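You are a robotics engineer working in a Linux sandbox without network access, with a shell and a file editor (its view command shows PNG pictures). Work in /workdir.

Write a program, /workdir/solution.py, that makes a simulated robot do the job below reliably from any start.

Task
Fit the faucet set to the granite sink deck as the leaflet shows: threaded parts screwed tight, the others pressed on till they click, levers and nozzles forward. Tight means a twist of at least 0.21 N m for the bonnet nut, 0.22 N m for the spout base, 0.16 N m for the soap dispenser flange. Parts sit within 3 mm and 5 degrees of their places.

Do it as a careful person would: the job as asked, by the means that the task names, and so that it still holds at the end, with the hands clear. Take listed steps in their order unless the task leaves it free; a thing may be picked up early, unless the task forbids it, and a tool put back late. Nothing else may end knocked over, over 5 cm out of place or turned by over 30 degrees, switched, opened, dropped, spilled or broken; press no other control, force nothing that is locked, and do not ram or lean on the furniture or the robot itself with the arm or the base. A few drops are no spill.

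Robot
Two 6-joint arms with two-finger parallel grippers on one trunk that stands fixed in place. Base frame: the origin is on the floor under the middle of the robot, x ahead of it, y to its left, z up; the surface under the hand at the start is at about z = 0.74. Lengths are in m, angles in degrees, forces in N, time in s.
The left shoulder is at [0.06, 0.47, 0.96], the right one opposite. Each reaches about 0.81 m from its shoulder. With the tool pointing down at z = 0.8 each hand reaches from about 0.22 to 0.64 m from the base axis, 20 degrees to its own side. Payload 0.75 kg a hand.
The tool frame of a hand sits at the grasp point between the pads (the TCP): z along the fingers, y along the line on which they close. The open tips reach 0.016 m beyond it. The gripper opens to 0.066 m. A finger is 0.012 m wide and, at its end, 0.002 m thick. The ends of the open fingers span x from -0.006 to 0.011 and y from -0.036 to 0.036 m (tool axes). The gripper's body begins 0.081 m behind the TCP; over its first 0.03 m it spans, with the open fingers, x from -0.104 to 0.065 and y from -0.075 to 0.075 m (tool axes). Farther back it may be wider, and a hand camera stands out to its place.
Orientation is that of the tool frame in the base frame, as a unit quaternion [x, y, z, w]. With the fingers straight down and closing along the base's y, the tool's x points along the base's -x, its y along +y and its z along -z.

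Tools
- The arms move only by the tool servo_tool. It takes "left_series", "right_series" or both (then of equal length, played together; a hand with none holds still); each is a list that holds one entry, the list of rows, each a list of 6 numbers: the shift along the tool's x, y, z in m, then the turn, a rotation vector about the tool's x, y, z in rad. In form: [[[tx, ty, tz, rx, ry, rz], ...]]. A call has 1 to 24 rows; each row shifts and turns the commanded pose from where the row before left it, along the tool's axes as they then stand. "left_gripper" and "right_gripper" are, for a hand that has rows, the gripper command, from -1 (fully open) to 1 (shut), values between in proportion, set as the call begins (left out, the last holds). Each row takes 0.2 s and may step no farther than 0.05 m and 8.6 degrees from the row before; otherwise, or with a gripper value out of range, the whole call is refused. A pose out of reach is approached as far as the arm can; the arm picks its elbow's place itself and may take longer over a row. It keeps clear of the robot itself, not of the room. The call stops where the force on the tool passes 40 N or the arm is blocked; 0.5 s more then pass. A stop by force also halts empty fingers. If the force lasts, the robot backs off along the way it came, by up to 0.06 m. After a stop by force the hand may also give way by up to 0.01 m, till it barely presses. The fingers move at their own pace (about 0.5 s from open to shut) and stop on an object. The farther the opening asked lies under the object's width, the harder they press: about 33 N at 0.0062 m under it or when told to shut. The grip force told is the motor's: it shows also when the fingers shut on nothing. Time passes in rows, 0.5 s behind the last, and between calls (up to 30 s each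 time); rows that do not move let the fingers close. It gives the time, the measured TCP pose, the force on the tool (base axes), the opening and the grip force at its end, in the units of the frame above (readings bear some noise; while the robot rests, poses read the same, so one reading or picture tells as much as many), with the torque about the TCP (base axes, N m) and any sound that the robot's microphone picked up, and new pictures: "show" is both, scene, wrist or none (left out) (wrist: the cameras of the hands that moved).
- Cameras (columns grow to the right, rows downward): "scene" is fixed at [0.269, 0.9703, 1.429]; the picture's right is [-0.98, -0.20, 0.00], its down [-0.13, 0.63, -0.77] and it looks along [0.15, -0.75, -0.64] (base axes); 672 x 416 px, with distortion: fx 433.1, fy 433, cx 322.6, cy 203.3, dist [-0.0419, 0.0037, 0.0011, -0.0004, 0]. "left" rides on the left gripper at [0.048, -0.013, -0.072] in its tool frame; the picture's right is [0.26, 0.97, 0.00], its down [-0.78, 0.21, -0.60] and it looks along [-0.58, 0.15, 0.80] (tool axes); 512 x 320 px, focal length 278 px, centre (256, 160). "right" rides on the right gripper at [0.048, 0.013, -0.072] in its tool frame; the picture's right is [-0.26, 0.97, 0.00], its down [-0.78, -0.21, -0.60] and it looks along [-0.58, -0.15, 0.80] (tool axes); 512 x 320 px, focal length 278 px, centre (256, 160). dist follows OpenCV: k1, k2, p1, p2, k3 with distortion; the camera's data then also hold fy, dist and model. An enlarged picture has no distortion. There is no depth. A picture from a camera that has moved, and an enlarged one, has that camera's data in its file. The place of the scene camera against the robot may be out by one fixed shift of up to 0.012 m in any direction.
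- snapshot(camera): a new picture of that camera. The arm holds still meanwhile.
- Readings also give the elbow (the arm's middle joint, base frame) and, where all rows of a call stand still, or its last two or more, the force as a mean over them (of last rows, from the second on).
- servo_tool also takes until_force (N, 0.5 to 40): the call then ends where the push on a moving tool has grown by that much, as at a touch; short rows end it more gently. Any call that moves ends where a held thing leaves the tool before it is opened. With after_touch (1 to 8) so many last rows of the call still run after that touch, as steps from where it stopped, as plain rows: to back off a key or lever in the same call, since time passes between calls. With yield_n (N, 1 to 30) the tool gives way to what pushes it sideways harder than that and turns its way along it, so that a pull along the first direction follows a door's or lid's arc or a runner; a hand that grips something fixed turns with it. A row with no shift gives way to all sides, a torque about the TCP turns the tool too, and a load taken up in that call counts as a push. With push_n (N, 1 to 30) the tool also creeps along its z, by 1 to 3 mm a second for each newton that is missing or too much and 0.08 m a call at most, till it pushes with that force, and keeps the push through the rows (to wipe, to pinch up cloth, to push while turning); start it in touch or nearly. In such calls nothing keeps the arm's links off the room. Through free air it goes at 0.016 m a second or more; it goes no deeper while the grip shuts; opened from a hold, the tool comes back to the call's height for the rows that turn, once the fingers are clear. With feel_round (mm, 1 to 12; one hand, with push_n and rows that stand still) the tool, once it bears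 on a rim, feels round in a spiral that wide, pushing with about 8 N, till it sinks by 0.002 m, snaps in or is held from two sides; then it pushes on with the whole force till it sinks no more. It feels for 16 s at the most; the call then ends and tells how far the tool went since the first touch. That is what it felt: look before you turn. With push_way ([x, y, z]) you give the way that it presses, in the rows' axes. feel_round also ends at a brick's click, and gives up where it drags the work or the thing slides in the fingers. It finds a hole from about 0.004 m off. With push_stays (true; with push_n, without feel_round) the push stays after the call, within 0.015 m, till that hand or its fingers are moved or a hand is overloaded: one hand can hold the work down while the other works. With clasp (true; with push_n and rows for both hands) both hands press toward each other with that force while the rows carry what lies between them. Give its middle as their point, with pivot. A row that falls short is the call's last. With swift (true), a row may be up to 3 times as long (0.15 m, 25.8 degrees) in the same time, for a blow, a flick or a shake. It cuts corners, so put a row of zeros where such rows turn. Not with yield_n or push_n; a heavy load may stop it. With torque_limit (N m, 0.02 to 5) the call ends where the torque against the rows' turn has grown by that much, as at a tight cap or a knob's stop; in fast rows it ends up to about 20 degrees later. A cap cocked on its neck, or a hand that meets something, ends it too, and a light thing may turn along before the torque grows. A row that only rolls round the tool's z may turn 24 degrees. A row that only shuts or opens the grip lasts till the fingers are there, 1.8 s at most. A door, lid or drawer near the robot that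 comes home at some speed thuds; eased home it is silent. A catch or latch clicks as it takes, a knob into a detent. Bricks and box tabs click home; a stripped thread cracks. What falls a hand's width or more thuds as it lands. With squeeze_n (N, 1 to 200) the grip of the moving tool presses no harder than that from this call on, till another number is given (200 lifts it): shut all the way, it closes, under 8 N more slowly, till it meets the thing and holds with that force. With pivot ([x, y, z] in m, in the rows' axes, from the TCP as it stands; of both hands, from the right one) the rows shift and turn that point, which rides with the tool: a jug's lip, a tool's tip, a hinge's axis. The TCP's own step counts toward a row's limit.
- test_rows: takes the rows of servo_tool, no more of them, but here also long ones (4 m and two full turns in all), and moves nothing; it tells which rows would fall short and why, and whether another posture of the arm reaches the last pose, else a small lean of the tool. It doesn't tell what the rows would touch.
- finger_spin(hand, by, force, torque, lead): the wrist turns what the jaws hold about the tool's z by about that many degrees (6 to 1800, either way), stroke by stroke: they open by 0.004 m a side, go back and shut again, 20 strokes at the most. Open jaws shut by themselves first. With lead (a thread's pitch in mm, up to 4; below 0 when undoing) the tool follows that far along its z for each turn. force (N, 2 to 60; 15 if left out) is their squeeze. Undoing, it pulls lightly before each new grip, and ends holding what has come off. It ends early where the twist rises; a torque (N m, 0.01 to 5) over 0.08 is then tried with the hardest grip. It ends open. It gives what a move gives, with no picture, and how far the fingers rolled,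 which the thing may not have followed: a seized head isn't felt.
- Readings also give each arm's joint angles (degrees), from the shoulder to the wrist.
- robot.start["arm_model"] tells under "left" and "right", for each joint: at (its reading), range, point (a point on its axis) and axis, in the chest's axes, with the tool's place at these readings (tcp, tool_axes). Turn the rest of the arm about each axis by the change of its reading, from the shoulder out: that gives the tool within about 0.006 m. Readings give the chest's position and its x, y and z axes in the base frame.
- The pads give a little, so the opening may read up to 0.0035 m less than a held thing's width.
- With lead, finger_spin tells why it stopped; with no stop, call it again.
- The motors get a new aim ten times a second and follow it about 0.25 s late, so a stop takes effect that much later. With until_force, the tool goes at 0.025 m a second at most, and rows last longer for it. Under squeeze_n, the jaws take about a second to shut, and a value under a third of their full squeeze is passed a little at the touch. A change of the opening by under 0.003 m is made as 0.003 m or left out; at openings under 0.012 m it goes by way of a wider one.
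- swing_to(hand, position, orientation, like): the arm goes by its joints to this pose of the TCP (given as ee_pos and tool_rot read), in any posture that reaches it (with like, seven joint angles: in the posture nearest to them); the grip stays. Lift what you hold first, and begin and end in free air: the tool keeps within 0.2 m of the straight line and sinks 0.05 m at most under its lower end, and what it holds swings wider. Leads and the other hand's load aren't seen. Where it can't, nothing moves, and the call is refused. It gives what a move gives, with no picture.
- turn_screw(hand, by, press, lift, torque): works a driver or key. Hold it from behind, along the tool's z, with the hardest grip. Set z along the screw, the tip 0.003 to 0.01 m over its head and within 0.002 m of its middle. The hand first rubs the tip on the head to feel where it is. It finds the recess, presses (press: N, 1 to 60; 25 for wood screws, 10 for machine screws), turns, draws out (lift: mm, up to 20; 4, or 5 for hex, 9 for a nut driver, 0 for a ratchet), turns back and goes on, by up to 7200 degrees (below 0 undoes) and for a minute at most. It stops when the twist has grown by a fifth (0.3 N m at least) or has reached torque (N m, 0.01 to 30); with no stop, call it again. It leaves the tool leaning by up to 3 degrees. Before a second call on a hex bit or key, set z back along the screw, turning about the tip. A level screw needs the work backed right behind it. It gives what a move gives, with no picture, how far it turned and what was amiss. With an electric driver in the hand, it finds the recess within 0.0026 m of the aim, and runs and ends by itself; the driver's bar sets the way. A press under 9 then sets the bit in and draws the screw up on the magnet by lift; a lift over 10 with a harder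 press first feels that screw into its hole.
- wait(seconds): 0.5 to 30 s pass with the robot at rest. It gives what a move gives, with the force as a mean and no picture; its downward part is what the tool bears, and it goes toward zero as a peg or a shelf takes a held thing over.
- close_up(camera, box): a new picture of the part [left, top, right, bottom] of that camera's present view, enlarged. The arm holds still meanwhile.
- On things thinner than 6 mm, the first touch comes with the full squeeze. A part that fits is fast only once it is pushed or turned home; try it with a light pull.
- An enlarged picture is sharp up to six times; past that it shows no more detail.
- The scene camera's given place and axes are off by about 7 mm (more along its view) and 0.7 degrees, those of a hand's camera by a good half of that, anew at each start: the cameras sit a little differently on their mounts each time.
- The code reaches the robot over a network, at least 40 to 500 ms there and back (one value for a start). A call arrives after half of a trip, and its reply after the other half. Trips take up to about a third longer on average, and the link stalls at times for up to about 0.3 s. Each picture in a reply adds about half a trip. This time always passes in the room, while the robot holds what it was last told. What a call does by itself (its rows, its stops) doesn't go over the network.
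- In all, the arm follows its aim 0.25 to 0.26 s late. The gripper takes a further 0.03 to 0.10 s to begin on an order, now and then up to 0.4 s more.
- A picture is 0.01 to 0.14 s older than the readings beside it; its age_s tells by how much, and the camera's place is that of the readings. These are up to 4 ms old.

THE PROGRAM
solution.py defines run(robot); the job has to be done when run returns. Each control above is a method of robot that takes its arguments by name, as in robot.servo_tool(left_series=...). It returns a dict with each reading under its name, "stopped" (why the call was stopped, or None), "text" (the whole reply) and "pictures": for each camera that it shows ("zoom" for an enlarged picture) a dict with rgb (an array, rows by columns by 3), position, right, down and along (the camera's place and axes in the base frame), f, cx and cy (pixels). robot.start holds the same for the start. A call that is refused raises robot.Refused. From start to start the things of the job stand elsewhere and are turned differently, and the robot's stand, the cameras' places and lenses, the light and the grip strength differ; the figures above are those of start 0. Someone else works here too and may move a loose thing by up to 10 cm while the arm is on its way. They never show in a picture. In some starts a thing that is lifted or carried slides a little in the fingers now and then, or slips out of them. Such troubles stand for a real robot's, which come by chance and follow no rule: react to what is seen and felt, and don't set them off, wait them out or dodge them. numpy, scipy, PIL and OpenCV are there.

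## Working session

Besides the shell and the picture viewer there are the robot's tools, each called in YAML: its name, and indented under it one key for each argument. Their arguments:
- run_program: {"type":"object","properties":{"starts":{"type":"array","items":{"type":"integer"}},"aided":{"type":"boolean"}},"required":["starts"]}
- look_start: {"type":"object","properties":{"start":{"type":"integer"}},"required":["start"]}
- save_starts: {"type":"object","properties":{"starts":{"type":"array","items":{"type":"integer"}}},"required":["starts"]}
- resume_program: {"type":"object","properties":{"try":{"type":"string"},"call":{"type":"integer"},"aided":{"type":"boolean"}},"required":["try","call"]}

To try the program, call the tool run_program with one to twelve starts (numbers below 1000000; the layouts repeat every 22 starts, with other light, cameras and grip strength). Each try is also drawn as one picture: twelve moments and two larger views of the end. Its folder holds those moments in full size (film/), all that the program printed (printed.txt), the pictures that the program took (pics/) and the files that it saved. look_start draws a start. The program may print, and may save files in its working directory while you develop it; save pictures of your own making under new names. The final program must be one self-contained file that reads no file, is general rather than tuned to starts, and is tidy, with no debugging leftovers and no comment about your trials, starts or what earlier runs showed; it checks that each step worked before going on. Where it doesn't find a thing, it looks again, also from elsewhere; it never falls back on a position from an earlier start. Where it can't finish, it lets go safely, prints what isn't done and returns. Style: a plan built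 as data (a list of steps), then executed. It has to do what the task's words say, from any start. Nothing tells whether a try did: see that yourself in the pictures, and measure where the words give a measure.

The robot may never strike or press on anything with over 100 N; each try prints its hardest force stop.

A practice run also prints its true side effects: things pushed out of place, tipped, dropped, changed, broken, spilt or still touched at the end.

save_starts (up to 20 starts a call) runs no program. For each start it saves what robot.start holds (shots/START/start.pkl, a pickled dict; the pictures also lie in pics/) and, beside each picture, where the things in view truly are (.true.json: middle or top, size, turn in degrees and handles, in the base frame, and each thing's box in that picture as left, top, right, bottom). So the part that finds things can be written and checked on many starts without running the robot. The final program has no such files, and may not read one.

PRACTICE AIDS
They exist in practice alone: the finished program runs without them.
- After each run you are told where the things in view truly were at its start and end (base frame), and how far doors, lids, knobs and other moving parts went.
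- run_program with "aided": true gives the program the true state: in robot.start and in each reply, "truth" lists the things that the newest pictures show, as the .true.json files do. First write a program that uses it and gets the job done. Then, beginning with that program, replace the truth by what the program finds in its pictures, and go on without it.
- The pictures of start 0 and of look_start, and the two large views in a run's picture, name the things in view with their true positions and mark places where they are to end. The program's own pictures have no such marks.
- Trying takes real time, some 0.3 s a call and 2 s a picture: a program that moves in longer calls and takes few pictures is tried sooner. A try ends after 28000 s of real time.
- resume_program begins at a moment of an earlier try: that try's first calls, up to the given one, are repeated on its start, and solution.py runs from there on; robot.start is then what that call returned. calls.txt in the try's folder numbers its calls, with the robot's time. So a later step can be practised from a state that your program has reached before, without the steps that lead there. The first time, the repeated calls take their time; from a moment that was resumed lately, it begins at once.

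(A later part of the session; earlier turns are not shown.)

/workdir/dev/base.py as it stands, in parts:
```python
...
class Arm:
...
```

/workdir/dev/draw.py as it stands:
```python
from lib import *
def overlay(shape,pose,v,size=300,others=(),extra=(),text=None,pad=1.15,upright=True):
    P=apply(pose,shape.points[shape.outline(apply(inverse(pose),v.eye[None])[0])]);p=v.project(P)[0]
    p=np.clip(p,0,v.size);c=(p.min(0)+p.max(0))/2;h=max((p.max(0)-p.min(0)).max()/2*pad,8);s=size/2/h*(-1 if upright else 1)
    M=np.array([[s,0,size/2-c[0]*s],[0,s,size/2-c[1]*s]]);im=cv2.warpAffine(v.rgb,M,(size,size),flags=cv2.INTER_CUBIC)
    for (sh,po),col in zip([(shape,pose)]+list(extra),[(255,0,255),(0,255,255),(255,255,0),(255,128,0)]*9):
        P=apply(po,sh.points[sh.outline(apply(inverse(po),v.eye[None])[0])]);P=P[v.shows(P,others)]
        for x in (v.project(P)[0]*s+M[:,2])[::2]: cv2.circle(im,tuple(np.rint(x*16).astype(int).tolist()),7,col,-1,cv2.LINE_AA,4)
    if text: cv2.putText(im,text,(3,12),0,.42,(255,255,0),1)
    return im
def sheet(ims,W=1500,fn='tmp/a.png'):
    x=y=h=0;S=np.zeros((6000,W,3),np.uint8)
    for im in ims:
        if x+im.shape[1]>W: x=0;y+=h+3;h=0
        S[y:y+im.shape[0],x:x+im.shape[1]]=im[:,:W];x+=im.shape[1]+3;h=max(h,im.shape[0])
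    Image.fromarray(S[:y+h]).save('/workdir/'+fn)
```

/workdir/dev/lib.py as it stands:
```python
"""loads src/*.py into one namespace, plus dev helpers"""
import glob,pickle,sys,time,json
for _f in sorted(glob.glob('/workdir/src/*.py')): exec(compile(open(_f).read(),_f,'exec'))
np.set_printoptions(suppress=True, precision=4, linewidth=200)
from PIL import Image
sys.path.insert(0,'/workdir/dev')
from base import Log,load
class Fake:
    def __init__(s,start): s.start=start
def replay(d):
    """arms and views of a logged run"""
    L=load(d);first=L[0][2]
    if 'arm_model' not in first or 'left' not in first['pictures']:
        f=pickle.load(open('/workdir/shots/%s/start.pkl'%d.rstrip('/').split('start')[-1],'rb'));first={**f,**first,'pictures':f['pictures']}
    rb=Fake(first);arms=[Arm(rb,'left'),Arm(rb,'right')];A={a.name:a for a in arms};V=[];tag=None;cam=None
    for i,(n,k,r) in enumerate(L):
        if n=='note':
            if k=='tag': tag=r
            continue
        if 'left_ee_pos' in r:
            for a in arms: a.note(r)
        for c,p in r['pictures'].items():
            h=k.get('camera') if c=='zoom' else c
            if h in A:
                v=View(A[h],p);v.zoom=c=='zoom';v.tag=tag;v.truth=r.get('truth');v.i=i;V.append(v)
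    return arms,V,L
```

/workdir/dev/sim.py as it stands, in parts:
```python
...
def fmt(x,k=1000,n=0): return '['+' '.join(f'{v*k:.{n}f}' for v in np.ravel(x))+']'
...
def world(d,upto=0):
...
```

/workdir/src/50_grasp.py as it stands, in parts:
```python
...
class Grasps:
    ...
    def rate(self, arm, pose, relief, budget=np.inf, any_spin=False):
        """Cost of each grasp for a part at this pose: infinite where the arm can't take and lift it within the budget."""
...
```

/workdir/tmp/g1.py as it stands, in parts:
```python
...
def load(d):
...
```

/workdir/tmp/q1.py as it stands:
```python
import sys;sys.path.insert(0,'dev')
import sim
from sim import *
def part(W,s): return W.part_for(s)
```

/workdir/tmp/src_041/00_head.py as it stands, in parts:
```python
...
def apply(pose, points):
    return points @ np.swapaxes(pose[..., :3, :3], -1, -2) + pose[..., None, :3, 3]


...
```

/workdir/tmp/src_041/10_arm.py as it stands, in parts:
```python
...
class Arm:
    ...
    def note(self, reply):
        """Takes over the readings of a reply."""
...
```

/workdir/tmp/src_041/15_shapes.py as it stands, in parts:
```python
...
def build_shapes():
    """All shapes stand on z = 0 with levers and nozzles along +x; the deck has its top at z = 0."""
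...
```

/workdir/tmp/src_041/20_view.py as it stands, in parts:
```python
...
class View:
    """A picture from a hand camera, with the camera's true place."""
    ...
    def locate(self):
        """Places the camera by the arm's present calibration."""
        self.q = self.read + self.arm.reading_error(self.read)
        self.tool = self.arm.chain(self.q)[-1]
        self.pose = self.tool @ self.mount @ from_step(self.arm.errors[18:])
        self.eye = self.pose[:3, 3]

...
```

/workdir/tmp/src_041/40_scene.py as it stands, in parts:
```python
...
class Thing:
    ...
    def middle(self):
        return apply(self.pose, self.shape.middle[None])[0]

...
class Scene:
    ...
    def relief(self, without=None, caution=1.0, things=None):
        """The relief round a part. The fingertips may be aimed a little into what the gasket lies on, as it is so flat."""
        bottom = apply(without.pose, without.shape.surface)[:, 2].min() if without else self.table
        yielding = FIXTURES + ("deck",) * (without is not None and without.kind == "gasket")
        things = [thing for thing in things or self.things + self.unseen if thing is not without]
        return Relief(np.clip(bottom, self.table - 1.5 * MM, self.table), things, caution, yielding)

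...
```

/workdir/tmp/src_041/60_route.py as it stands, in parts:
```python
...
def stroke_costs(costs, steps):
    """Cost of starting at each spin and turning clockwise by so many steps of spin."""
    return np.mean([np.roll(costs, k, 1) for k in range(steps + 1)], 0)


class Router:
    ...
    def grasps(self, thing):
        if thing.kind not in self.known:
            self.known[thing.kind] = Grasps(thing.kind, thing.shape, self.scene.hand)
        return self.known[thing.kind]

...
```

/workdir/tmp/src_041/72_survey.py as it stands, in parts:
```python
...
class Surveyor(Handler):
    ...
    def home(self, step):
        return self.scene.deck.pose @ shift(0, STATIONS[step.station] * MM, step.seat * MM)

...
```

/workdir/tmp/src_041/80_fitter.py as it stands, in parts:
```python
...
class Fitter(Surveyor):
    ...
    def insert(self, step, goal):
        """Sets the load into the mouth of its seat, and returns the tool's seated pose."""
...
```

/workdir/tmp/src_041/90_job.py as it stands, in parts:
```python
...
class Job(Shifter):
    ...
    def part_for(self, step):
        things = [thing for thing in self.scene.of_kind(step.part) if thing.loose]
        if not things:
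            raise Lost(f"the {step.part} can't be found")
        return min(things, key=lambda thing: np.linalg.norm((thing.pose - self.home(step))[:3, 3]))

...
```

```bash
cd /workdir
for s in 31 35; do echo == $s; grep -n "^29[2-9] \|^30[0-4] " runs/041_start31/out.txt | head -0; done
awk '$1>=291 && $1<=303 && $2 ~ /^t/' runs/041_start31/out.txt | cut -c1-190; echo; awk '$1>=394 && $1<=406 && $2 ~ /^t/' runs/041_start35/out.txt | cut -c1-190
for s in 34 41; do echo == $s; sed -n '/STEP 13/,$p' runs/041_start$s/steps.txt | cut -c1-170 | head -32; done
```

```text
== 31
== 35
291 t692 r n4  at [602.1 25.2 854.4] err [-1.0 0.6 -0.4] [0.2 -0.1 0.5] F[-13 -9 4] T[-0.01 -0.04 -0.03] gap 31.5 push 0 
292 t694 r n4  at [603.1 23.8 847.5] err [-0.1 -0.8 -3.9] [0.0 0.0 0.5] F[-2 -1 2] T[-0.14 0.10 0.07] gap 31.5 push 1 
293 t695 r n5  at [603.4 24.1 846.6] err [0.3 0.4 2.1] [0.3 -0.2 0.7] F[-15 -12 7] T[-0.05 -0.17 -0.15] gap 31.5 push 2 
294 t696 r n3  at [603.7 24.2 846.3] err [0.6 0.5 2.7] [0.5 -0.2 0.4] F[-4 -4 13] T[0.05 0.15 0.09] gap 31.5 push 3 
295 t698 r n3  at [603.1 24.1 846.8] err [0.0 0.4 1.5] [0.4 -0.2 0.5] F[9 8 -3] T[0.12 0.11 0.10] gap 31.5 
296 t700 r n6 {'torque_limit': 0.15} at [603.0 24.8 846.3] err [0.7 -0.5 3.6] [0.6 0.1 0.1] F[-15 -17 6] T[0.15 0.16 0.12] gap 31.5 
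297 t702 r n2  at [602.8 24.5 846.9] err [0.4 -0.8 4.2] [0.5 0.2 -0.2] F[-8 -10 0] T[0.12 -0.10 0.09] gap 48.4 
298 t703 r n3  at [603.8 26.2 851.8] err [1.4 0.9 7.6] [0.6 -0.3 0.3] F[-4 -5 -1] T[-0.10 0.15 -0.13] gap 48.4 
299 t705 r n2  at [604.4 25.7 852.5] err [2.1 0.5 8.3] [0.7 -0.3 0.2] F[-6 -9 -1] T[0.10 -0.22 0.10] gap 31.5 
300 t706 r n2  at [605.1 25.8 855.0] err [2.7 0.5 10.7] [0.8 -0.4 0.0] F[-5 -8 -3] T[0.14 -0.05 0.10] gap 48.4 
301 t708 r n3  at [604.3 26.4 850.2] err [1.9 1.2 6.0] [0.8 -0.6 0.4] F[8 10 -2] T[-0.17 0.07 -0.10] gap 48.4 
302 t709 r n2  at [604.7 25.9 850.0] err [2.3 0.6 5.8] [0.9 -0.7 0.1] F[7 9 -1] T[-0.15 0.23 -0.11] gap 31.5 
303 t710 r n2  at [604.5 25.8 849.6] err [2.2 0.5 5.4] [1.1 -0.6 -0.0] F[9 11 -2] T[-0.06 0.02 -0.06] gap 47.5 

394 t801 l n5  at [616.8 54.6 848.7] err [-0.4 -0.1 3.0] [-0.2 -0.1 -0.0] F[-2 0 6] T[0.09 0.27 0.03] gap 31.3 push 0 
395 t802 l n3  at [616.2 54.1 844.2] err [-1.0 -0.6 -1.4] [-0.0 -0.2 -0.2] F[-2 1 4] T[-0.22 -0.33 -0.14] gap 31.3 push 2 
396 t804 l n4  at [616.2 54.0 843.9] err [0.0 -0.1 2.7] [-0.1 -0.4 -0.0] F[2 -3 13] T[0.12 0.26 0.00] gap 31.3 push 3 
397 t805 l n3  at [616.0 54.4 844.0] err [-0.2 0.2 1.1] [-0.1 -0.1 -0.2] F[-1 1 -2] T[-0.13 -0.17 -0.07] gap 31.3 
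398 t808 l n7 {'torque_limit': 0.15} at [617.6 54.9 843.8] err [0.3 -0.2 4.6] [-0.4 -0.4 0.1] F[2 0 7] T[0.20 0.24 -0.02] gap 31.3 
399 t809 l n2  at [617.8 55.0 842.2] err [0.6 -0.1 3.1] [-0.4 -0.6 -0.2] F[4 -2 4] T[0.15 0.17 -0.04] gap 48.3 
400 t810 l n3  at [617.5 55.6 841.6] err [0.2 0.4 1.0] [-0.2 -0.4 -0.2] F[-5 3 -2] T[-0.07 -0.19 0.06] gap 48.3 
401 t811 l n2  at [617.2 55.5 841.9] err [-0.0 0.3 1.3] [0.0 -0.2 0.0] F[-9 4 -1] T[-0.23 -0.22 0.01] gap 31.3 
402 t812 l n2  at [617.4 54.8 842.8] err [0.2 -0.4 2.1] [-0.3 -0.4 -0.1] F[4 -3 -2] T[0.14 0.20 -0.09] gap 48.3 
403 t814 l n3  at [617.7 54.1 845.2] err [0.5 -1.1 4.5] [-0.4 -0.5 -0.2] F[-1 0 -1] T[-0.10 -0.11 0.06] gap 48.3 
404 t815 l n2  at [617.8 54.2 845.0] err [0.5 -1.0 4.3] [-0.4 -0.5 -0.2] F[2 -2 1] T[-0.08 -0.12 0.08] gap 31.3 
405 t816 l n2  at [617.8 54.4 845.1] err [0.5 -0.8 4.4] [-0.4 -0.5 -0.2] F[3 -2 -0] T[0.08 -0.04 0.02] gap 48.3 
406 t818 l n3  at [617.8 54.5 845.1] err [0.5 -0.7 4.4] [-0.4 -0.7 -0.3] F[8 -5 0] T[0.15 0.17 -0.12] gap 48.3 
== 34
STEP 13 cover #915 t2124
  TROUBLE #953 Failed("the cover can't be brought to its station") < fit mount
FIND #985 26 missing [] 17 s
STEP 13 cover #985 t2364
  TROUBLE #1023 Failed("the cover can't be brought to its station") < fit mount
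FIND #1057 26 missing [] 16 s
STEP 13 cover #1057 t2624
  TROUBLE #1091 Failed("the cover can't be brought to its station") < fit mount
FIND #1126 26 missing [] 19 s
  MOVED cover [353 -62 761] by 9 lean 88
STEP 13 cover #1126 t2875
  TROUBLE #1166 Failed("the cover can't be brought to its station") < fit mount
LEFT ['cover', 'flange', 'holder', 'pump', 'pump head', 'sprayer', 'spout'] #1171 t 3053 cpu 359 real 3703 MB 329
== 41
STEP 13 cover #1034 t2477
  TROUBLE #1037 Lost('the cover is not where it was') < fit mount aim_at sight
  FREE TROUBLE #1039 Failed('out of reach') < free_hand glide through
  FREE TROUBLE #1040 Failed('out of reach') < free_hand glide through
  FREE TROUBLE #1041 Failed('out of reach') < free_hand glide through
  FREE TROUBLE #1042 Failed('out of reach') < free_hand glide through
LEFT ['cover', 'flange', 'holder', 'pump', 'pump head', 'sprayer', 'spout'] #1044 t 2530 cpu 203 real 3397 MB 351
```

```bash
cd /workdir; for s in 22 26 29 31 34 35 41; do echo == $s; sed -n '/STEP 0/,/STEP 1 /p' runs/041_start$s/steps.txt | grep -v "MOVED\|STEP 1 " | cut -c1-150; done; for s in 22 26 29; do echo == $s; sed -n '/STEP 19/,$p' runs/041_start$s/steps.txt | grep -v MOVED | cut -c1-150; done
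```

```text
== 22
STEP 0 gasket #61 t216
  grab #63 l cost 3 grip gasket -4.5/9.0 tilt 45 at [382 -173 788]
  sighted #81 [0.9 -0.2 0.1] hold [7.1 -0.7 10.1]
  lower #94 lean [-0.1 -0.6] at [-0.3 0.5 20.9] aim [-0.0 0.0] gap 0.0497
  drop #96 lean 0.8 at [-0.1 1.1 13.9] gap 0.0497
  check #101 h -0.1 turn 0.0 lean 0 | true foot 0 tilt 0
== 26
STEP 0 gasket #61 t212
  grab #63 l cost 6 grip gasket -4.5/9.0 tilt 55 at [421 -179 785]
  sighted #82 [1.3 1.1 0.3] hold [3.9 -0.3 13.5]
  lower #97 lean [-1.8 0.2] at [0.2 -1.0 21.7] aim [0.0 -0.0] gap 0.0493
  drop #99 lean 1.7 at [-0.1 -0.4 12.3] gap 0.0493
  check #104 h 0.1 turn 0.0 lean 0 | true foot 0 tilt 0
== 29
STEP 0 gasket #62 t200
  grab #64 r cost 2 grip gasket -4.5/9.0 tilt 35 at [418 -377 788]
  TROUBLE #73 Lost('the gasket is not in the fingers') < fit mount lift measure_hold measure_hold doubt_load feel_load
FIND #107 26 missing [] 13 s
STEP 0 gasket #107 t362
  grab #110 r cost 2 grip gasket -4.5/9.0 tilt 35 at [419 -377 788]
  TROUBLE #119 Lost('the gasket is not in the fingers') < fit mount lift measure_hold measure_hold doubt_load feel_load
FIND #153 26 missing [] 20 s
STEP 0 gasket #153 t511
  grab #156 r cost 2 grip gasket -4.5/9.0 tilt 35 at [420 -381 787]
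  sighted #175 [1.4 0.3 -1.6] hold [5.9 0.3 10.2]
  lower #191 lean [3.3 0.5] at [0.4 0.1 24.0] aim [-0.0 0.0] gap 0.0465
  sighted #199 [3.9 2.4 1.3] hold [3.3 -0.8 11.7]
  lower #216 lean [-1.4 -1.4] at [-2.5 -0.6 31.6] aim [-1.0 -0.1] gap 0.0495
  sighted #224 [0.3 -0.4 -1.0] hold [3.7 -0.6 11.4]
  lower #239 lean [-2.1 -1.6] at [-1.3 0.2 19.7] aim [-0.2 0.3] gap 0.0495
  drop #241 lean 2.3 at [-1.5 0.4 7.8] gap 0.0495
  check #247 h -0.2 turn 0.0 lean 0 | true foot 0 tilt 0
== 31
STEP 0 gasket #63 t197
  grab #65 r cost 15 grip gasket -2/9.0 tilt 10 at [453 -334 790] > [348 -86]
  drop #78 lean 0.2 at [-259.7 -191.5 -62.4] gap 0.0469
  grab #83 l cost 8 grip gasket 0/9.0 tilt 25 at [347 -87 744]
  sighted #101 [0.6 -0.4 -2.1] hold [8.9 0.9 18.4]
  lower #113 lean [-1.8 -0.9] at [0.9 -0.3 19.0] aim [0.0 0.0] gap 0.0508
  drop #115 lean 2.1 at [0.3 -0.3 12.6] gap 0.0508
  check #120 h 0.4 turn 0.0 lean 0 | true foot 0 tilt 0
== 34
STEP 0 gasket #60 t188
  grab #62 r cost 1 grip gasket -4.5/9.0 tilt 25 at [442 -468 787]
  sighted #80 [1.0 0.5 -2.8] hold [9.1 -0.8 9.9]
  lower #90 lean [1.5 0.3] at [-0.4 -0.7 20.7] aim [-0.0 -0.0] gap 0.0495
  drop #92 lean 1.6 at [-0.5 -0.2 12.7] gap 0.0495
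  check #97 h -0.4 turn 0.0 lean 0 | true foot 0 tilt 0
== 35
STEP 0 gasket #62 t183
  grab #65 r cost 15 grip gasket -2/9.0 tilt 20 at [495 -240 785] > [396 46]
  drop #78 lean 0.3 at [-222.2 -84.2 -65.2] gap 0.0462
  grab #84 l cost 8 grip gasket 0/9.0 tilt 25 at [397 48 740]
  sighted #102 [0.2 0.1 -1.6] hold [8.2 -0.2 16.8]
  lower #118 lean [4.4 1.2] at [-0.3 0.5 19.4] aim [0.0 0.0] gap 0.0507
  sighted #126 [1.0 -2.6 -1.3] hold [6.1 -1.6 16.5]
  lower #142 lean [12.1 -5.2] at [-4.4 2.9 31.8] aim [-1.2 -0.3] gap 0.0507
  sighted #150 [2.7 -2.0 -0.7] hold [5.9 -1.2 15.2]
  lower #167 lean [-1.2 0.6] at [-2.3 1.8 20.2] aim [-1.8 0.3] gap 0.0507
  drop #169 lean 1.4 at [-2.2 2.5 12.5] gap 0.0507
  check #176 h -0.1 turn 0.0 lean 0 | true foot 0 tilt 0
== 41
STEP 0 gasket #62 t221
  grab #64 r cost 3 grip gasket -4.5/9.0 tilt 40 at [388 -374 786]
  sighted #81 [-0.7 -0.2 -2.9] hold [6.4 0.0 11.9]
  lower #93 lean [11.6 14.1] at [-0.7 0.2 18.7] aim [0.0 -0.0] gap 0.051
  sighted #101 [0.8 3.4 -3.2] hold [4.0 1.4 14.2]
  TROUBLE #118 Lost('the gasket is not in the fingers') < fit mount slip_on lower lower measure_hold measure_hold doubt_load feel_load
FIND #153 26 missing [] 15 s
STEP 0 gasket #153 t473
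  grab #157 r cost 3 grip gasket -4.5/9.0 tilt 37 at [591 -5 827]
  sighted #174 [-0.4 -2.9 0.7] hold [7.5 -3.2 12.3]
  lower #191 lean [-1.5 0.9] at [1.2 0.1 25.0] aim [0.0 0.0] gap 0.0507
  sighted #199 [-2.4 3.5 0.5] hold [7.1 0.0 9.5]
  lower #216 lean [14.3 -0.7] at [0.9 -0.5 22.7] aim [0.5 -0.3] gap 0.0506
  sighted #224 [2.4 1.4 1.1] hold [6.2 0.6 10.9]
  lower #241 lean [-1.0 0.2] at [-1.1 -0.5 19.6] aim [-0.9 -0.1] gap 0.0495
  drop #243 lean 1.0 at [-1.8 -1.0 7.3] gap 0.0495
  check #248 h 0.1 turn 0.0 lean 0 | true foot 0 tilt 0
== 22
STEP 19 spout #970 t2551
  grab #973 r cost 3 grip cover 27/9.0 tilt 45 at [613 -13 839]
  DRAG #984 -1 [-56.5 9.1] -20.6 True
FIND #1012 26 missing [] 50 s
  grab #1013 l cost 4 grip spout 72/12 tilt 35 at [579 529 847]
  sighted #1028 [0.8 -0.2 -0.6] hold [50.6 -0.5 69.7]
  enter #1036 calls 7 [0.2 0.9]
  check #1045 h -2.6 turn -3.1 lean 1 | true foot 0 tilt 0
  grab #1048 r cost 3 grip cover 27/9.0 tilt 45 at [501 1 839]
  DRAG #1059 -1 [50.0 -7.0] 18.2 True
FIND #1090 26 missing [] 13 s
LEFT [] #1093 t 3021 cpu 310 real 4276 MB 380
== 26
STEP 19 spout #1218 t3468
  grab #1220 l cost 7 grip spout 72/12 tilt 45 at [605 517 846]
  TOW #1231 [-19.3 -0.1 7.9]
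FIND #1260 26 missing [] 36 s
  grab #1262 l cost 7 grip spout 72/12 tilt 48 at [583 530 850]
  TOW #1273 [-16.4 -4.5 0.6]
FIND #1301 26 missing [] 53 s
  grab #1305 l cost 5 grip spout 72/12 tilt 40 at [566 527 847]
  sighted #1321 [2.8 0.1 0.2] hold [56.4 2.0 70.9]
  enter #1329 calls 7 [-0.5 2.0]
  check #1338 h -0.6 turn -1.3 lean 0 | true foot 0 tilt 0
LEFT [] #1341 t 3939 cpu 433 real 5094 MB 363
== 29
STEP 19 spout #1146 t2615
  grab #1149 l cost 1 grip cover 27/9.0 tilt 20 at [582 134 838]
  DRAG #1160 -1 [-51.4 -9.2] 18.8 True
FIND #1190 26 missing [] 61 s
  grab #1194 l cost 6 grip spout 72/12 tilt 50 at [589 270 846]
  sighted #1211 [-1.0 -0.9 0.5] hold [64.6 -0.8 58.2]
  enter #1218 calls 6 [-0.8 -0.4]
  check #1229 h -1.4 turn -2.7 lean 1 | true foot 0 tilt 0
  grab #1230 l cost 1 grip cover 27/9.0 tilt 20 at [467 122 839]
  DRAG #1242 -1 [56.4 9.0] -20.6 True
FIND #1269 23 missing [] 12 s
  grab #1272 l cost 1 grip cover 27/9.0 tilt 25 at [467 121 838]
  DRAG #1284 -1 [56.5 9.0] -20.6 True
FIND #1313 24 missing [] 11 s
  grab #1316 l cost 1 grip cover 27/9.0 tilt 20 at [536 140 840]
  DRAG #1326 -1 [26.4 1.4] -9.5 True
FIND #1354 23 missing [] 12 s
LEFT [] #1357 t 3344 cpu 399 real 4689 MB 386
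```

```bash
cd /workdir; o(){ awk -v a=$2 -v b=$3 '$2 ~ /^t[0-9]/{n=$1} n>=a && n<=b' runs/041_start$1/out.txt | cut -c1-${4:-175}; }; echo == 34; o 34 915 935 | grep fit; echo == 41; o 41 1034 1039; echo == 29; o 29 65 73; echo == stops; grep -h -i "stopped\|STOP" runs/041_start{29,34,41}/out.txt | cut -c1-260 | head; sed -n '/STEP 6/,/STEP 7/p' runs/041_start41/steps.txt | grep -v MOVED | cut -c1-170
```

```text
== 34
   fit cover 3.5 score 0.44 moved [7.1 6.3 2.8] turned [-2.7 2.0 0.3] -> [379.1 -33.8 761.8]
   fit cover 3.5 score 0.59 moved [-8.5 -4.3 -0.2] turned [2.6 -2.2 -0.3] -> [370.7 -38.2 763.3]
   fit cover 3.5 score 0.44 moved [8.2 4.2 0.7] turned [-3.2 2.6 0.4] -> [378.7 -34.0 761.9]
   fit cover 3.5 score 0.57 moved [-8.3 -4.3 -0.6] turned [3.0 -2.6 -0.3] -> [370.5 -38.3 763.3]
== 41
1035 t2492 l n7  at [524.1 117.9 907.7] err [149.6 29.3 88.0] [21.3 -13.9 100.0] F[-12 8 -2] T[-0.07 -0.24 0.05] gap 65.5 
1036 t2498 l n24  at [377.0 88.8 818.2] err [2.4 0.1 -1.5] [-0.2 -0.1 -0.0] F[2 -2 2] T[0.04 0.21 -0.03] gap 65.5 
   fit cover 3.5 score 0.40 moved [1.1 4.7 2.7] turned [0.4 1.9 0.5] -> [319.2 76.6 763.2]
1037 t2515 l n4  at [409.9 78.1 800.2] err [3.6 0.2 -1.8] [0.0 0.1 -0.3] F[-12 9 1] T[-0.09 -0.19 0.15] gap 65.5 
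   fit cover 3.5 score 0.23 moved [0.5 0.2 -0.6] turned [0.1 1.3 -1.7] -> [319.7 77.7 763.3]
  TROUBLE #1037 Lost('the cover is not where it was') < fit mount aim_at sight
1039 t2518 l n2  at [410.1 78.0 800.2] err [3.8 0.2 -1.8] [0.0 0.1 -0.3] F[-11 8 2] T[-0.08 -0.17 0.08] gap 65.5 
  FREE TROUBLE #1039 Failed('out of reach') < free_hand glide through
== 29
65 t242 r n3  at [419.7 -391.9 820.5] err [0.4 2.2 0.4] [-0.1 -0.1 0.3] F[2 -1 3] T[0.09 0.15 0.13] gap 66.0 
66 t244 r n4  at [419.7 -387.1 813.6] err [0.7 1.8 0.9] [-0.1 0.1 0.1] F[2 -1 3] T[0.10 0.15 0.15] gap 66.0 
67 t245 r n4  at [419.0 -383.3 803.9] err [0.6 -0.1 -0.6] [-0.0 -0.0 0.1] F[2 -1 3] T[0.10 0.15 0.17] gap 66.0 
68 t247 r n4  at [417.8 -380.1 799.4] err [-0.4 -0.3 -0.3] [-0.1 -0.0 0.1] F[2 -1 3] T[0.11 0.14 0.14] gap 66.0 
69 t248 r n2  at [417.7 -379.9 798.9] err [-0.5 -0.1 -0.8] [0.0 -0.0 0.1] F[0 -0 3] T[-0.05 -0.09 -0.06] gap 45.0 stopped in row 2 (right hand): the held thing left the tool; 
70 t250 r n9  at [417.4 -379.7 829.7] err [-0.3 0.2 -17.2] [0.2 -0.8 0.2] F[1 0 1] T[0.07 0.10 0.08] gap 45.7 stopped in row 4 (right hand): the held thing left the tool; the 
71 t252 r n6  at [420.2 -380.1 852.4] err [2.5 -0.1 5.6] [0.0 -0.9 0.1] F[-1 0 -5] T[-0.09 -0.18 -0.16] gap 45.7 
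   fit gasket 1.2 score 0.12 moved [0.4 -0.0 -0.4] turned [-0.1 -1.1 0.0] -> [5.4 -0.0 11.8]
   fit gasket 3.5 score 0.10 moved [3.1 0.1 -3.6] turned [0.2 -3.4 0.1] -> [8.1 0.1 8.6]
73 t254 r n2  at [420.9 -379.9 853.7] err [3.2 0.1 6.9] [0.1 -1.0 0.2] F[-1 1 -4] T[-0.09 -0.10 -0.09] gap 37.7 
  TROUBLE #73 Lost('the gasket is not in the fingers') < fit mount lift measure_hold measure_hold doubt_load feel_load
== stops
69 t248 r n2  at [417.7 -379.9 798.9] err [-0.5 -0.1 -0.8] [0.0 -0.0 0.1] F[0 -0 3] T[-0.05 -0.09 -0.06] gap 45.0 stopped in row 2 (right hand): the held thing left the tool; the commanded pose is now the measured one
70 t250 r n9  at [417.4 -379.7 829.7] err [-0.3 0.2 -17.2] [0.2 -0.8 0.2] F[1 0 1] T[0.07 0.10 0.08] gap 45.7 stopped in row 4 (right hand): the held thing left the tool; the commanded pose is now the measured one
115 t397 r n2  at [419.1 -379.0 797.8] err [0.3 0.5 -1.8] [0.1 0.0 -0.1] F[1 -0 4] T[-0.01 0.02 0.02] gap 47.3 stopped in row 2 (right hand): the held thing left the tool; the commanded pose is now the measured one
116 t398 r n8  at [421.5 -377.0 812.7] err [2.4 2.0 -33.2] [-0.1 -1.0 -0.0] F[-0 -0 0] T[0.02 0.08 0.02] gap 46.0 stopped in row 2 (right hand): the held thing left the tool; the commanded pose is now the measured one
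161 t552 r n2  at [420.2 -382.2 798.1] err [0.1 1.1 -1.3] [0.2 0.0 0.4] F[-0 -1 4] T[0.02 0.04 0.02] gap 47.5 stopped in row 2 (right hand): the held thing left the tool; the commanded pose is now the measured one
166 t564 r n19  at [586.2 0.5 896.0] err [0.6 -4.8 31.1] [-0.2 -0.1 0.4] F[-13 -12 -2] T[0.18 -0.12 0.00] gap 46.0 stopped in row 16 (right hand): the held thing left the tool; the commanded pose is now the measured one
434 t1072 r n7 {'torque_limit': 0.15} at [585.6 -29.8 845.9] err [-0.3 -0.6 1.5] [-0.1 0.2 24.5] F[4 7 5] T[-0.41 0.12 -0.42] gap 35.5 stopped in row 4 (right hand): the torque grew by the amount asked; the commanded pose is now the measured one
539 t1297 r n10 {'torque_limit': 0.15} at [588.0 -107.8 841.9] err [-1.9 1.1 -1.7] [-0.3 0.4 22.5] F[8 8 7] T[-0.39 0.24 -0.34] gap 31.2 stopped in row 7 (right hand): the torque grew by the amount asked; the commanded pose is now the measured one
587 t1392 l n2  at [586.3 54.4 832.7] err [-3.2 1.0 -10.8] [0.6 1.0 -0.6] F[-31 15 -12] T[0.09 0.07 -0.04] gap 48.5 stopped in row 1 (left hand): the force on the tool passed its limit at 40 N (the readings are from after the stop); the commanded pose is now t
620 t1466 l n2  at [587.6 50.9 839.5] err [-2.0 -2.4 -4.0] [0.4 0.1 -0.5] F[-31 15 -9] T[0.09 0.07 -0.08] gap 41.0 stopped in row 1 (left hand): the force on the tool passed its limit at 40 N (the readings are from after the stop); the commanded pose is now th
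STEP 6 escutcheon #702 t1654
  grab #705 r cost 1 grip escutcheon 10/9.0 tilt 25 at [338 -143 758]
  TROUBLE #711 Lost('the escutcheon is not in the fingers') < fit mount lift feel_load
FIND #777 26 missing [] 17 s
STEP 6 escutcheon #777 t1925
  grab #778 r cost 1 grip escutcheon 10/9.0 tilt 25 at [327 -139 757]
  enter #796 calls 10 [-0.5 0.1]
  check #805 h -0.1 turn 0.0 lean 0 | true foot 0 tilt 0
STEP 7 escutcheon #805 t1999
```

```bash
cd /workdir; cat > tmp/p7.py <<'EOF'
from q1 import *
import sim
for run,n in (('041_start31',9),('041_start35',13)):
    f=glob.glob(f'/workdir/runs/{run}/snap_4_*')[0];S=pickle.load(open(f,'rb'))
    W=world(n,0);W.scene.things=[]
    for k,p,l in S['things']: W.scene.add(k,p,l)
    s=PLAN[4];t=W.part_for(s);g=W.router.grasps(t);home=W.home(s);rel=W.scene.relief(t)
    print(run,fmt(home[:3,3]))
    for a in W.arms:
        c=g.rate(a,home,rel,any_spin=True)+g.flimsy
        for k in (6,12,13,14):
            sc=stroke_costs(c,k);i=np.unravel_index(sc.argmin(),sc.shape);print(' ',a.name,k,'%.1f'%sc.min(),SPINS[i[1]]/DEG,PITCHES[i[2]]/DEG,end=';')
        print()
EOF
OMP_NUM_THREADS=1 python3 tmp/p7.py
```

```text
041_start31 [605 26 823]
  left 6 1.3 160.0 40.0;  left 12 inf 0.0 -175.0;  left 13 inf 0.0 -175.0;  left 14 inf 0.0 -175.0;
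  right 6 2.4 234.99999999999997 50.0;  right 12 inf 0.0 -175.0;  right 13 inf 0.0 -175.0;  right 14 inf 0.0 -175.0;
041_start35 [618 53 818]
  left 6 1.2 155.0 35.0;  left 12 inf 0.0 -175.0;  left 13 inf 0.0 -175.0;  left 14 inf 0.0 -175.0;
  right 6 inf 0.0 -175.0;  right 12 inf 0.0 -175.0;  right 13 inf 0.0 -175.0;  right 14 inf 0.0 -175.0;
```

```bash
cd /workdir; cat > tmp/p8.py <<'EOF'
import sys;sys.path.insert(0,'/workdir/dev')
from lib import *
from g1 import load as ld
for run,calls in(('041_start34',range(916,926)),('041_start41',range(1030,1039))):
    L=ld(run);seen=set()
    for i in calls:
        r=L[i][2] if len(L[i])>2 else None
        for t in (r.get('truth') or []) if isinstance(r,dict) else []:
            if 'cover' in t['name'] and str(t['centre']) not in seen: seen.add(str(t['centre']));print(run,i,{k:v for k,v in t.items() if k!='box'})
EOF
cat tmp/g1.py | head -8; OMP_NUM_THREADS=1 python3 tmp/p8.py 2>&1 | cut -c1-300; ls runs/041_start34 | tr '\n' ' ' | cut -c1-900; grep -n "cover" src/15_shapes.py | cut -c1-250; awk '$2 ~ /^t[0-9]/{n=$1} n>=915 && n<=925' runs/041_start34/out.txt | cut -c1-110
```

```text
import sys,pickle,re,numpy as np
def load(d):
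    L=[]
    with open(f'/workdir/runs/{d}/log.pkl','rb') as f:
        while True:
            try: n,k,r=pickle.load(f)
            except EOFError: return L
            if n=='note': continue
cal.pkl calls.txt errors.pkl film film.png log.pkl out.txt pics printed.txt sheet00.jpg sheet01.jpg sheet02.jpg sheet03.jpg sheet04.jpg sheet05.jpg sheet06.jpg snap_0_60.pkl snap_10_840.pkl snap_11_866.pkl snap_12_890.pkl snap_13_1057.pkl snap_13_1126.pkl snap_13_915.pkl snap_13_985.pkl snap_1_97.pkl snap_2_128.pkl snap_3_158.pkl snap_4_252.pkl snap_5_575.pkl snap_6_678.pkl snap_7_705.pkl snap_8_736.pkl snap_9_768.pkl solution.py steps.txt things.pkl 
184:        "cover": Shape(lathe("chrome", (0, 50), (18.5, 50), (18.5, 0), (20.5, 0), *grooves, (20.5, 51), (19.8, 53.4), (18.2, 55.2),
916 t2132 r n9  at [342.1 29.8 916.2] err [1.0 0.0 0.8] [0.0 -0.2 0.2] F[4 8 -2] T[-0.21 0.14 0.06] gap 66.0 
918 t2136 r n9  at [319.8 -130.1 819.2] err [0.5 -0.2 0.1] [0.1 0.1 -0.2] F[0 0 3] T[-0.17 0.17 -0.01] gap 66.
   fit cover 3.5 score 0.44 moved [7.1 6.3 2.8] turned [-2.7 2.0 0.3] -> [379.1 -33.8 761.8]
919 t2139 r n5  at [377.6 -176.5 850.4] err [-0.3 -0.9 0.1] [-0.2 -0.4 0.4] F[-2 -1 -5] T[0.15 -0.21 -0.08] ga
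921 t2144 r n15  at [220.5 -550.1 1119.2] err [0.5 -0.1 -0.8] [0.1 0.1 -0.1] F[0 0 -5] T[-0.08 -0.21 0.00] gap
922 t2147 l n9  at [397.8 481.4 1092.1] err [64.7 540.1 270.2] [-22.3 14.8 86.1] F[-6 -1 -5] T[-0.03 0.17 0.02
923 t2153 l n24  at [337.0 -57.6 818.9] err [3.9 1.0 -3.0] [-0.1 0.7 0.0] F[1 -1 2] T[0.16 0.08 0.12] gap 66.0
   fit cover 3.5 score 0.59 moved [-8.5 -4.3 -0.2] turned [2.6 -2.2 -0.3] -> [370.7 -38.2 763.3]
924 t2159 l n10  at [460.5 113.0 964.1] err [240.5 -437.0 -155.9] [30.1 -6.3 -92.7] F[8 -10 0] T[-0.10 -0.08 -
925 t2164 l n24  at [225.5 552.7 1115.2] err [5.5 2.7 -4.8] [-0.3 0.7 0.1] F[4 1 4] T[0.11 -0.04 -0.04] gap 66
```

```bash
cd /workdir; cat > tmp/p9.py <<'EOF'
import sys;sys.path.insert(0,'/workdir/dev')
from lib import *
from draw import overlay
sh=build_shapes()['cover'];T=[]
for run,n,calls in(('041_start34',12,((918,'right',[.3791,-.0338,.7618]),(923,'left',[.3707,-.0382,.7633]))),('041_start41',19,((1036,'left',[.3192,.0766,.7632]),(1037,'left',[.3197,.0777,.7633])))):
    L=[]
    with open(f'/workdir/runs/{run}/log.pkl','rb') as f:
        while True:
            try: x=pickle.load(f)
            except EOFError: break
            if x[0]!='note': L.append(x)
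    S=pickle.load(open(sorted(glob.glob(f'/workdir/runs/{run}/snap_13_*'),key=lambda s:int(s.split('_')[-1][:-4]))[0],'rb'))
    P=[p for k,p,l in S['things'] if k=='cover'][0];print(P[:3,3],P[:3,2])
    for c,side,pos in calls:
        fs=sorted(glob.glob(f'/workdir/runs/{run}/pics/*{c}_{side}.png'));print(fs)
        if fs: T.append(cv2.resize(np.array(Image.open(fs[0]).convert('RGB'))[::-1,::-1],(700,438)))
Image.fromarray(np.vstack([np.hstack(T[:2]),np.hstack(T[2:])])).save('tmp/cov.jpg',quality=90)
EOF
OMP_NUM_THREADS=1 python3 tmp/p9.py; ls runs/041_start34/pics | tail -5
```

```text
[ 0.3721 -0.0402  0.7607] [-0.6726 -0.7397  0.0232]
[]
[]
[0.3181 0.0722 0.7595] [0.9996 0.0255 0.0158]
[]
[]
985_right.png
990_left.json
990_left.png
995_right.json
995_right.pngTraceback (most recent call last):
  File "/workdir/tmp/p9.py", line 17, in <module>
    Image.fromarray(np.vstack([np.hstack(T[:2]),np.hstack(T[2:])])).save('tmp/cov.jpg',quality=90)
                               ~~~~~~~~~^^^^^^^
    return _nx.concatenate(arrs, 1, dtype=dtype, casting=casting)
           ~~~~~~~~~~~~~~~^^^^^^^^^^^^^^^^^^^^^^^^^^^^^^^^^^^^^^^
ValueError: need at least one array to concatenate
```

```bash
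cd /workdir; ls runs/041_start34/pics | grep png | awk -F_ '$1>900 && $1<935' | tr '\n' ' '; ls runs/041_start41/pics | grep png | awk -F_ '$1>1020' | tr '\n' ' '; grep -n "^91[5-9] \|^92[0-4] " runs/041_start34/calls.txt | cut -c1-120; cat dev/base.py | head -30
```

```text
905_left.png 906_zoom.png 909_right.png 915_right.png 916_zoom.png 917_right.png 918_zoom.png 919_zoom.png 931_right.png 932_zoom.png 933_right.png 1021_right.png 1032_right.png 1033_zoom.png 1034_right.png 1040_right.png 1041_zoom.png 1051_left.png 1058_left.png 1059_zoom.png 1060_left.png 1061_zoom.png 1062_zoom.png 1074_left.png 1075_zoom.png 1077_left.png 1083_left.png 1084_zoom.png 1086_left.png 1087_zoom.png 1088_zoom.png 1101_left.png 1102_zoom.png 1104_left.png 1105_left.png 1107_zoom.png 915:915 2125.3 s close_up
916:916 2131.6 s servo_tool
917:917 2133.1 s swing_to
918:918 2135.5 s servo_tool
919:919 2139.3 s servo_tool
920:920 2140.7 s swing_to
921:921 2144.5 s servo_tool
922:922 2147.1 s servo_tool
923:923 2152.6 s servo_tool
924:924 2158.7 s servo_tool
import numpy as np, pickle, math
from scipy.spatial.transform import Rotation as Rot
np.set_printoptions(suppress=True, precision=4, linewidth=200)
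DOWN=Rot.from_quat([0,1,0,0]).as_matrix()
def rz(d): return Rot.from_euler('z',d,degrees=True).as_matrix()
def ry(d): return Rot.from_euler('y',d,degrees=True).as_matrix()
def rx(d): return Rot.from_euler('x',d,degrees=True).as_matrix()
def ori(yaw=0,pitch=0,roll=0): return rz(yaw)@ry(-pitch)@rx(roll)@DOWN
class Log:
    """wraps robot and logs all replies"""
    def __init__(s,robot):
        s.r=robot; s.start=robot.start; s.Refused=robot.Refused; s.f=open('log.pkl','wb'); s.n=0
        pickle.dump(('start',{},robot.start),s.f); s.f.flush()
    def __getattr__(s,name):
        def call(**k):
            r=getattr(s.r,name)(**k); s.n+=1
            pickle.dump((name,k,r),s.f); s.f.flush()
            return r
        return call
    def note(s,tag,data):
        pickle.dump(('note',tag,data),s.f); s.f.flush()
def load(d):
    L=[]
    with open(d+'/log.pkl','rb') as f:
        while True:
            try: L.append(pickle.load(f))
            except EOFError: return L
class Arm:
    def __init__(s,robot,h):
        s.robot=robot;s.h=h;s.take(robot.start);s.cp=s.p.copy();s.cR=s.R.copy()
```

```bash
cd /workdir; cat > tmp/p9.py <<'EOF'
import sys;sys.path.insert(0,'/workdir/dev')
from lib import *
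from draw import overlay
sh=build_shapes()['cover'];T=[]
for run,n,calls in(('041_start34',12,((918,'right'),(923,'left'))),('041_start41',19,((1036,'left'),(1037,'left')))):
    L=[]
    with open(f'/workdir/runs/{run}/log.pkl','rb') as f:
        while len(L)<1040:
            try: x=pickle.load(f)
            except EOFError: break
            if x[0]!='note': L.append(x if len(L) in (0,918,923,1036,1037) else None)
    S=pickle.load(open(sorted(glob.glob(f'/workdir/runs/{run}/snap_13_*'),key=lambda s:int(s.split('_')[-1][:-4]))[0],'rb'))
    P=[p for k,p,l in S['things'] if k=='cover'][0]
    rb=Fake(L[0][2]);A={k:Arm(rb,k) for k in('left','right')}
    for a,e in zip(A.values(),pickle.load(open(f'/workdir/runs/{run}/cal.pkl','rb'))[0]): a.errors=e
    V=[]
    for c,side in calls:
        r=L[c][2];A[side].note(r);v=View(A[side],r['pictures'][side]);V.append(v)
        print([(t['centre'],t.get('tilt')) for t in r['truth'] if 'cover' in t['name']],apply(P,sh.middle[None]))
        p,s=locate(sh,P,[v],(3.5,3.5,1.2,1.5,1.5,5));print(c,s,apply(p,sh.middle[None]),'eye',v.eye)
        T.append(overlay(sh,p,v,size=360))
    p,s=locate(sh,P,V,(3.5,3.5,1.2,1.5,1.5,5));print('both',s,apply(p,sh.middle[None]))
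Image.fromarray(np.hstack(T)).save('tmp/cov.jpg',quality=90)
EOF
OMP_NUM_THREADS=1 python3 tmp/p9.py
```

```text
[] [[ 0.3526 -0.0616  0.7614]]
918 0.4436824243763985 [[ 0.3597 -0.0553  0.7642]] eye [ 0.251  -0.19    0.8185]
[] [[ 0.3526 -0.0616  0.7614]]
923 0.6122557677174197 [[ 0.3517 -0.0599  0.7614]] eye [ 0.3117 -0.0143  0.8919]
both 0.4131633497645031 [[ 0.3541 -0.0616  0.7617]]
[] [[0.347 0.073 0.76 ]]
1036 0.3986000498292881 [[0.3482 0.0776 0.7627]] eye [0.4643 0.1024 0.8508]
[] [[0.347 0.073 0.76 ]]
1037 0.20292239925822067 [[0.3464 0.0782 0.7625]] eye [0.4985 0.0945 0.8289]
both 0.2940848928423788 [[0.3481 0.0778 0.7623]]
```

View /workdir/tmp/cov.jpg

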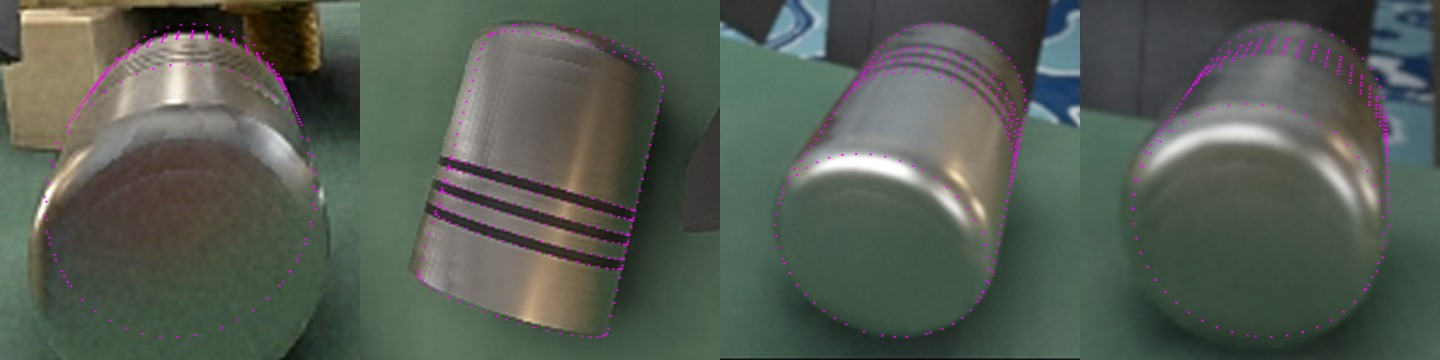

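```bash
cd /workdir; o(){ awk -v a=$2 -v b=$3 '$2 ~ /^t[0-9]/{n=$1} n>=a && n<=b' runs/041_start$1/out.txt | cut -c1-${4:-150}; }; sed -n 182,186p src/15_shapes.py; for s in 22 26 29; do sed -n '/STEP 13/,/STEP 14/p' runs/041_start$s/steps.txt | grep -v MOVED| cut -c1-120; done; grep -h "fit cover" runs/041_start{22,26,29}/out.txt | cut -c1-80 | head -14; echo; o 29 1231 1242 130; echo; o 29 584 589 130;  sed -n '/^class Shape/,/^class Group/p' src/15_shapes.py | grep -n "def outline" -A14
```

```text
                                  (7, 32.4), (20, 28), (20, 15))),
        "cap": Shape(lathe("white", (0, 12), (15.7, 12), (15.7, 0), (17.7, 0), (17.7, 14.8), (16.7, 16), (0, 16))),
        "cover": Shape(lathe("chrome", (0, 50), (18.5, 50), (18.5, 0), (20.5, 0), *grooves, (20.5, 51), (19.8, 53.4), (18.2, 55.2),
                             (16, 56.4), (9, 57.7), (0, 58))),
        "flange": Shape(lathe("chrome", (10.5, 8), (10.5, 0), (21, 0), (21, 2.8), (16.3, 7.4), (15, 21.8), (12.9, 24), (7.7, 24),
STEP 13 cover #701 t1820
  grab #705 r cost 2 grip cover 27/9.0 tilt 45 at [322 110 770]
  enter #728 calls 15 [0.3 1.1]
  check #738 h -0.5 turn 0.0 lean 1
STEP 14 flange #738 t1906
STEP 13 cover #803 t2234
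  grab #806 r cost 1 grip soap stud 4/9.0 tilt 25 at [453 -29 814]
  DRAG #818 1 [44.8 -5.7] 16.2 True
FIND #849 26 missing [] 16 s
  grab #853 r cost 1 grip soap stud 4/9.0 tilt 25 at [453 -29 814]
  DRAG #865 1 [45.2 -5.9] 16.4 True
FIND #894 26 missing [] 15 s
  grab #898 r cost 1 grip soap stud 4/9.0 tilt 25 at [454 -29 814]
  DRAG #909 1 [45.0 -5.9] 16.3 True
FIND #939 26 missing [] 16 s
  grab #941 l cost 7 grip cover 27/9.0 tilt 32 at [347 -5 764]
  enter #959 calls 7 [0.7 0.8]
  check #971 h 0.4 turn 0.0 lean 1
STEP 14 flange #971 t2826
STEP 13 cover #891 t1992
  grab #892 l cost 1 grip cover 27/9.0 tilt 20 at [347 30 770]
  enter #908 calls 7 [-0.8 0.7]
  check #922 h 1.8 turn 0.0 lean 2
STEP 14 flange #922 t2049
   fit cover 3.5 score 0.62 moved [-4.1 0.1 2.0] turned [0.0 0.0 -1.0] -> [322.0
   fit cover 1.2 score 0.54 moved [-0.4 0.8 2.0] turned [-0.2 0.1 0.3] -> [31.0 
   fit cover 3.5 score 0.56 moved [-0.4 0.8 2.7] turned [-0.2 0.9 0.3] -> [31.3 
   fit cover 1.2 score 0.58 moved [-0.2 -0.1 0.5] turned [0.0 0.4 -0.0] -> [31.0
   fit cover 3.5 score 0.58 moved [-0.1 -0.1 0.7] turned [0.0 0.8 0.0] -> [31.2 
   fit cover 0.4 score 0.47 moved [-1.5 -0.3 -0.5] turned [0.4 -1.0 0.1] -> [613
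   fit cover 3.5 score 0.52 moved [-0.1 1.4 -0.0] turned [-0.8 -1.0 1.1] -> [450
   fit cover 1.2 score 0.45 moved [-0.1 0.0 -0.5] turned [-0.0 0.5 0.0] -> [41.8
   fit cover 3.5 score 0.44 moved [-0.1 0.0 -0.5] turned [-0.1 0.5 0.1] -> [41.8
   fit cover 3.5 score 0.48 moved [2.7 0.3 2.1] turned [-0.2 -0.1 1.6] -> [318.2
   fit cover 1.2 score 0.35 moved [0.1 -0.5 2.0] turned [-0.7 2.0 -1.1] -> [-30.
   fit cover 3.5 score 0.34 moved [-0.2 -0.2 2.6] turned [-0.7 1.8 -2.0] -> [-30
   fit cover 1.2 score 0.29 moved [-1.0 -0.2 -1.4] turned [0.3 -2.4 0.6] -> [-31
   fit cover 3.5 score 0.30 moved [-1.1 -0.4 -1.8] turned [0.2 -3.0 1.2] -> [-31

1231 t2906 l n3  at [454.6 121.4 888.8] err [-1.0 -2.4 -1.6] [-0.1 0.1 -0.0] F[-7 7 -0] T[-0.11 -0.11 -0.04] gap 57.0 
1232 t2908 l n5  at [463.1 121.4 872.8] err [1.1 -1.1 0.3] [-0.2 0.2 0.1] F[-7 6 1] T[0.16 0.09 0.03] gap 57.0 
1233 t2910 l n4  at [466.7 122.0 863.6] err [1.3 0.1 0.4] [-0.3 0.2 0.1] F[-5 4 2] T[0.08 0.07 0.08] gap 57.0 
1234 t2911 l n4  at [468.0 120.6 859.3] err [0.6 -0.9 1.8] [-0.4 0.0 -0.1] F[-2 2 3] T[0.12 0.19 0.08] gap 57.0 
1235 t2913 l n2  at [468.9 120.8 859.1] err [1.5 -0.8 1.6] [-0.5 -0.2 -0.0] F[-1 0 5] T[0.26 0.23 0.04] gap 42.0 
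1236 t2916 l n13  at [493.6 115.8 855.1] err [-100.6 -25.9 -2.4] [-0.8 1.7 11.6] F[-22 3 3] T[-0.05 -0.13 0.14] gap 34.5 heard: po
1237 t2918 l n24  at [513.9 135.9 855.6] err [-80.3 -5.8 -2.0] [-0.1 0.5 13.0] F[4 -2 -0] T[0.17 0.09 -0.02] gap 0.0 stopped in ro
1238 t2919 l n5  at [514.5 136.0 855.9] err [0.6 0.1 0.4] [0.1 -0.3 -0.1] F[4 -3 -1] T[0.01 0.08 -0.01] gap 0.0 
1239 t2921 l n3  at [514.4 136.0 856.4] err [-0.0 0.0 0.8] [0.1 -0.3 -0.1] F[-4 4 -2] T[-0.14 -0.08 0.01] gap 0.0 
1240 t2922 l n2  at [515.1 135.1 858.3] err [0.6 -0.9 2.8] [-0.1 -0.3 0.1] F[-4 3 -2] T[-0.12 -0.10 0.00] gap 57.0 
1242 t2925 l n6  at [507.0 138.3 882.0] err [-0.0 0.5 0.2] [-0.2 -0.0 -0.0] F[9 -7 -2] T[-0.08 -0.14 -0.08] gap 57.0 
  DRAG #1242 -1 [56.4 9.0] -20.6 True

584 t1385 l n11  at [586.2 53.7 845.9] err [-1.6 1.4 0.8] [-0.4 0.2 -0.6] F[-11 11 1] T[-0.19 -0.09 -0.03] gap 48.5 
585 t1387 l n2  at [586.1 53.4 846.1] err [-1.7 1.1 1.1] [-0.3 0.3 -0.5] F[-11 11 1] T[-0.13 -0.30 -0.04] gap 31.5 
586 t1391 l n10 {'torque_limit': 0.15} at [595.6 49.5 861.7] err [6.0 -3.9 18.1] [-1.8 -1.7 0.2] F[-7 1 4] T[0.10 -0.38 0.13] gap 
587 t1392 l n2  at [586.3 54.4 832.7] err [-3.2 1.0 -10.8] [0.6 1.0 -0.6] F[-31 15 -12] T[0.09 0.07 -0.04] gap 48.5 stopped in row
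589 t1396 l n11  at [588.4 52.2 846.1] err [0.6 -0.1 1.1] [-0.1 -0.2 -0.0] F[-10 10 1] T[-0.12 -0.04 -0.04] gap 48.0 
63:    def outline(self, eye):
64-        """Indices of the edge points that are seen as edges from the eye."""
65-        facing = (self.sides @ unit(eye - self.points)[..., None])[..., 0] > 0
66-        drawn = np.flatnonzero(np.where(self.sharp, facing.any(1), facing[:, 0] != facing[:, 1]))
67-        return drawn[~self.hides(self.points[drawn] + 1.6 * self.cell * unit(self.sides[drawn].sum(1)), eye)]
68-
69-
70-class Group:
```

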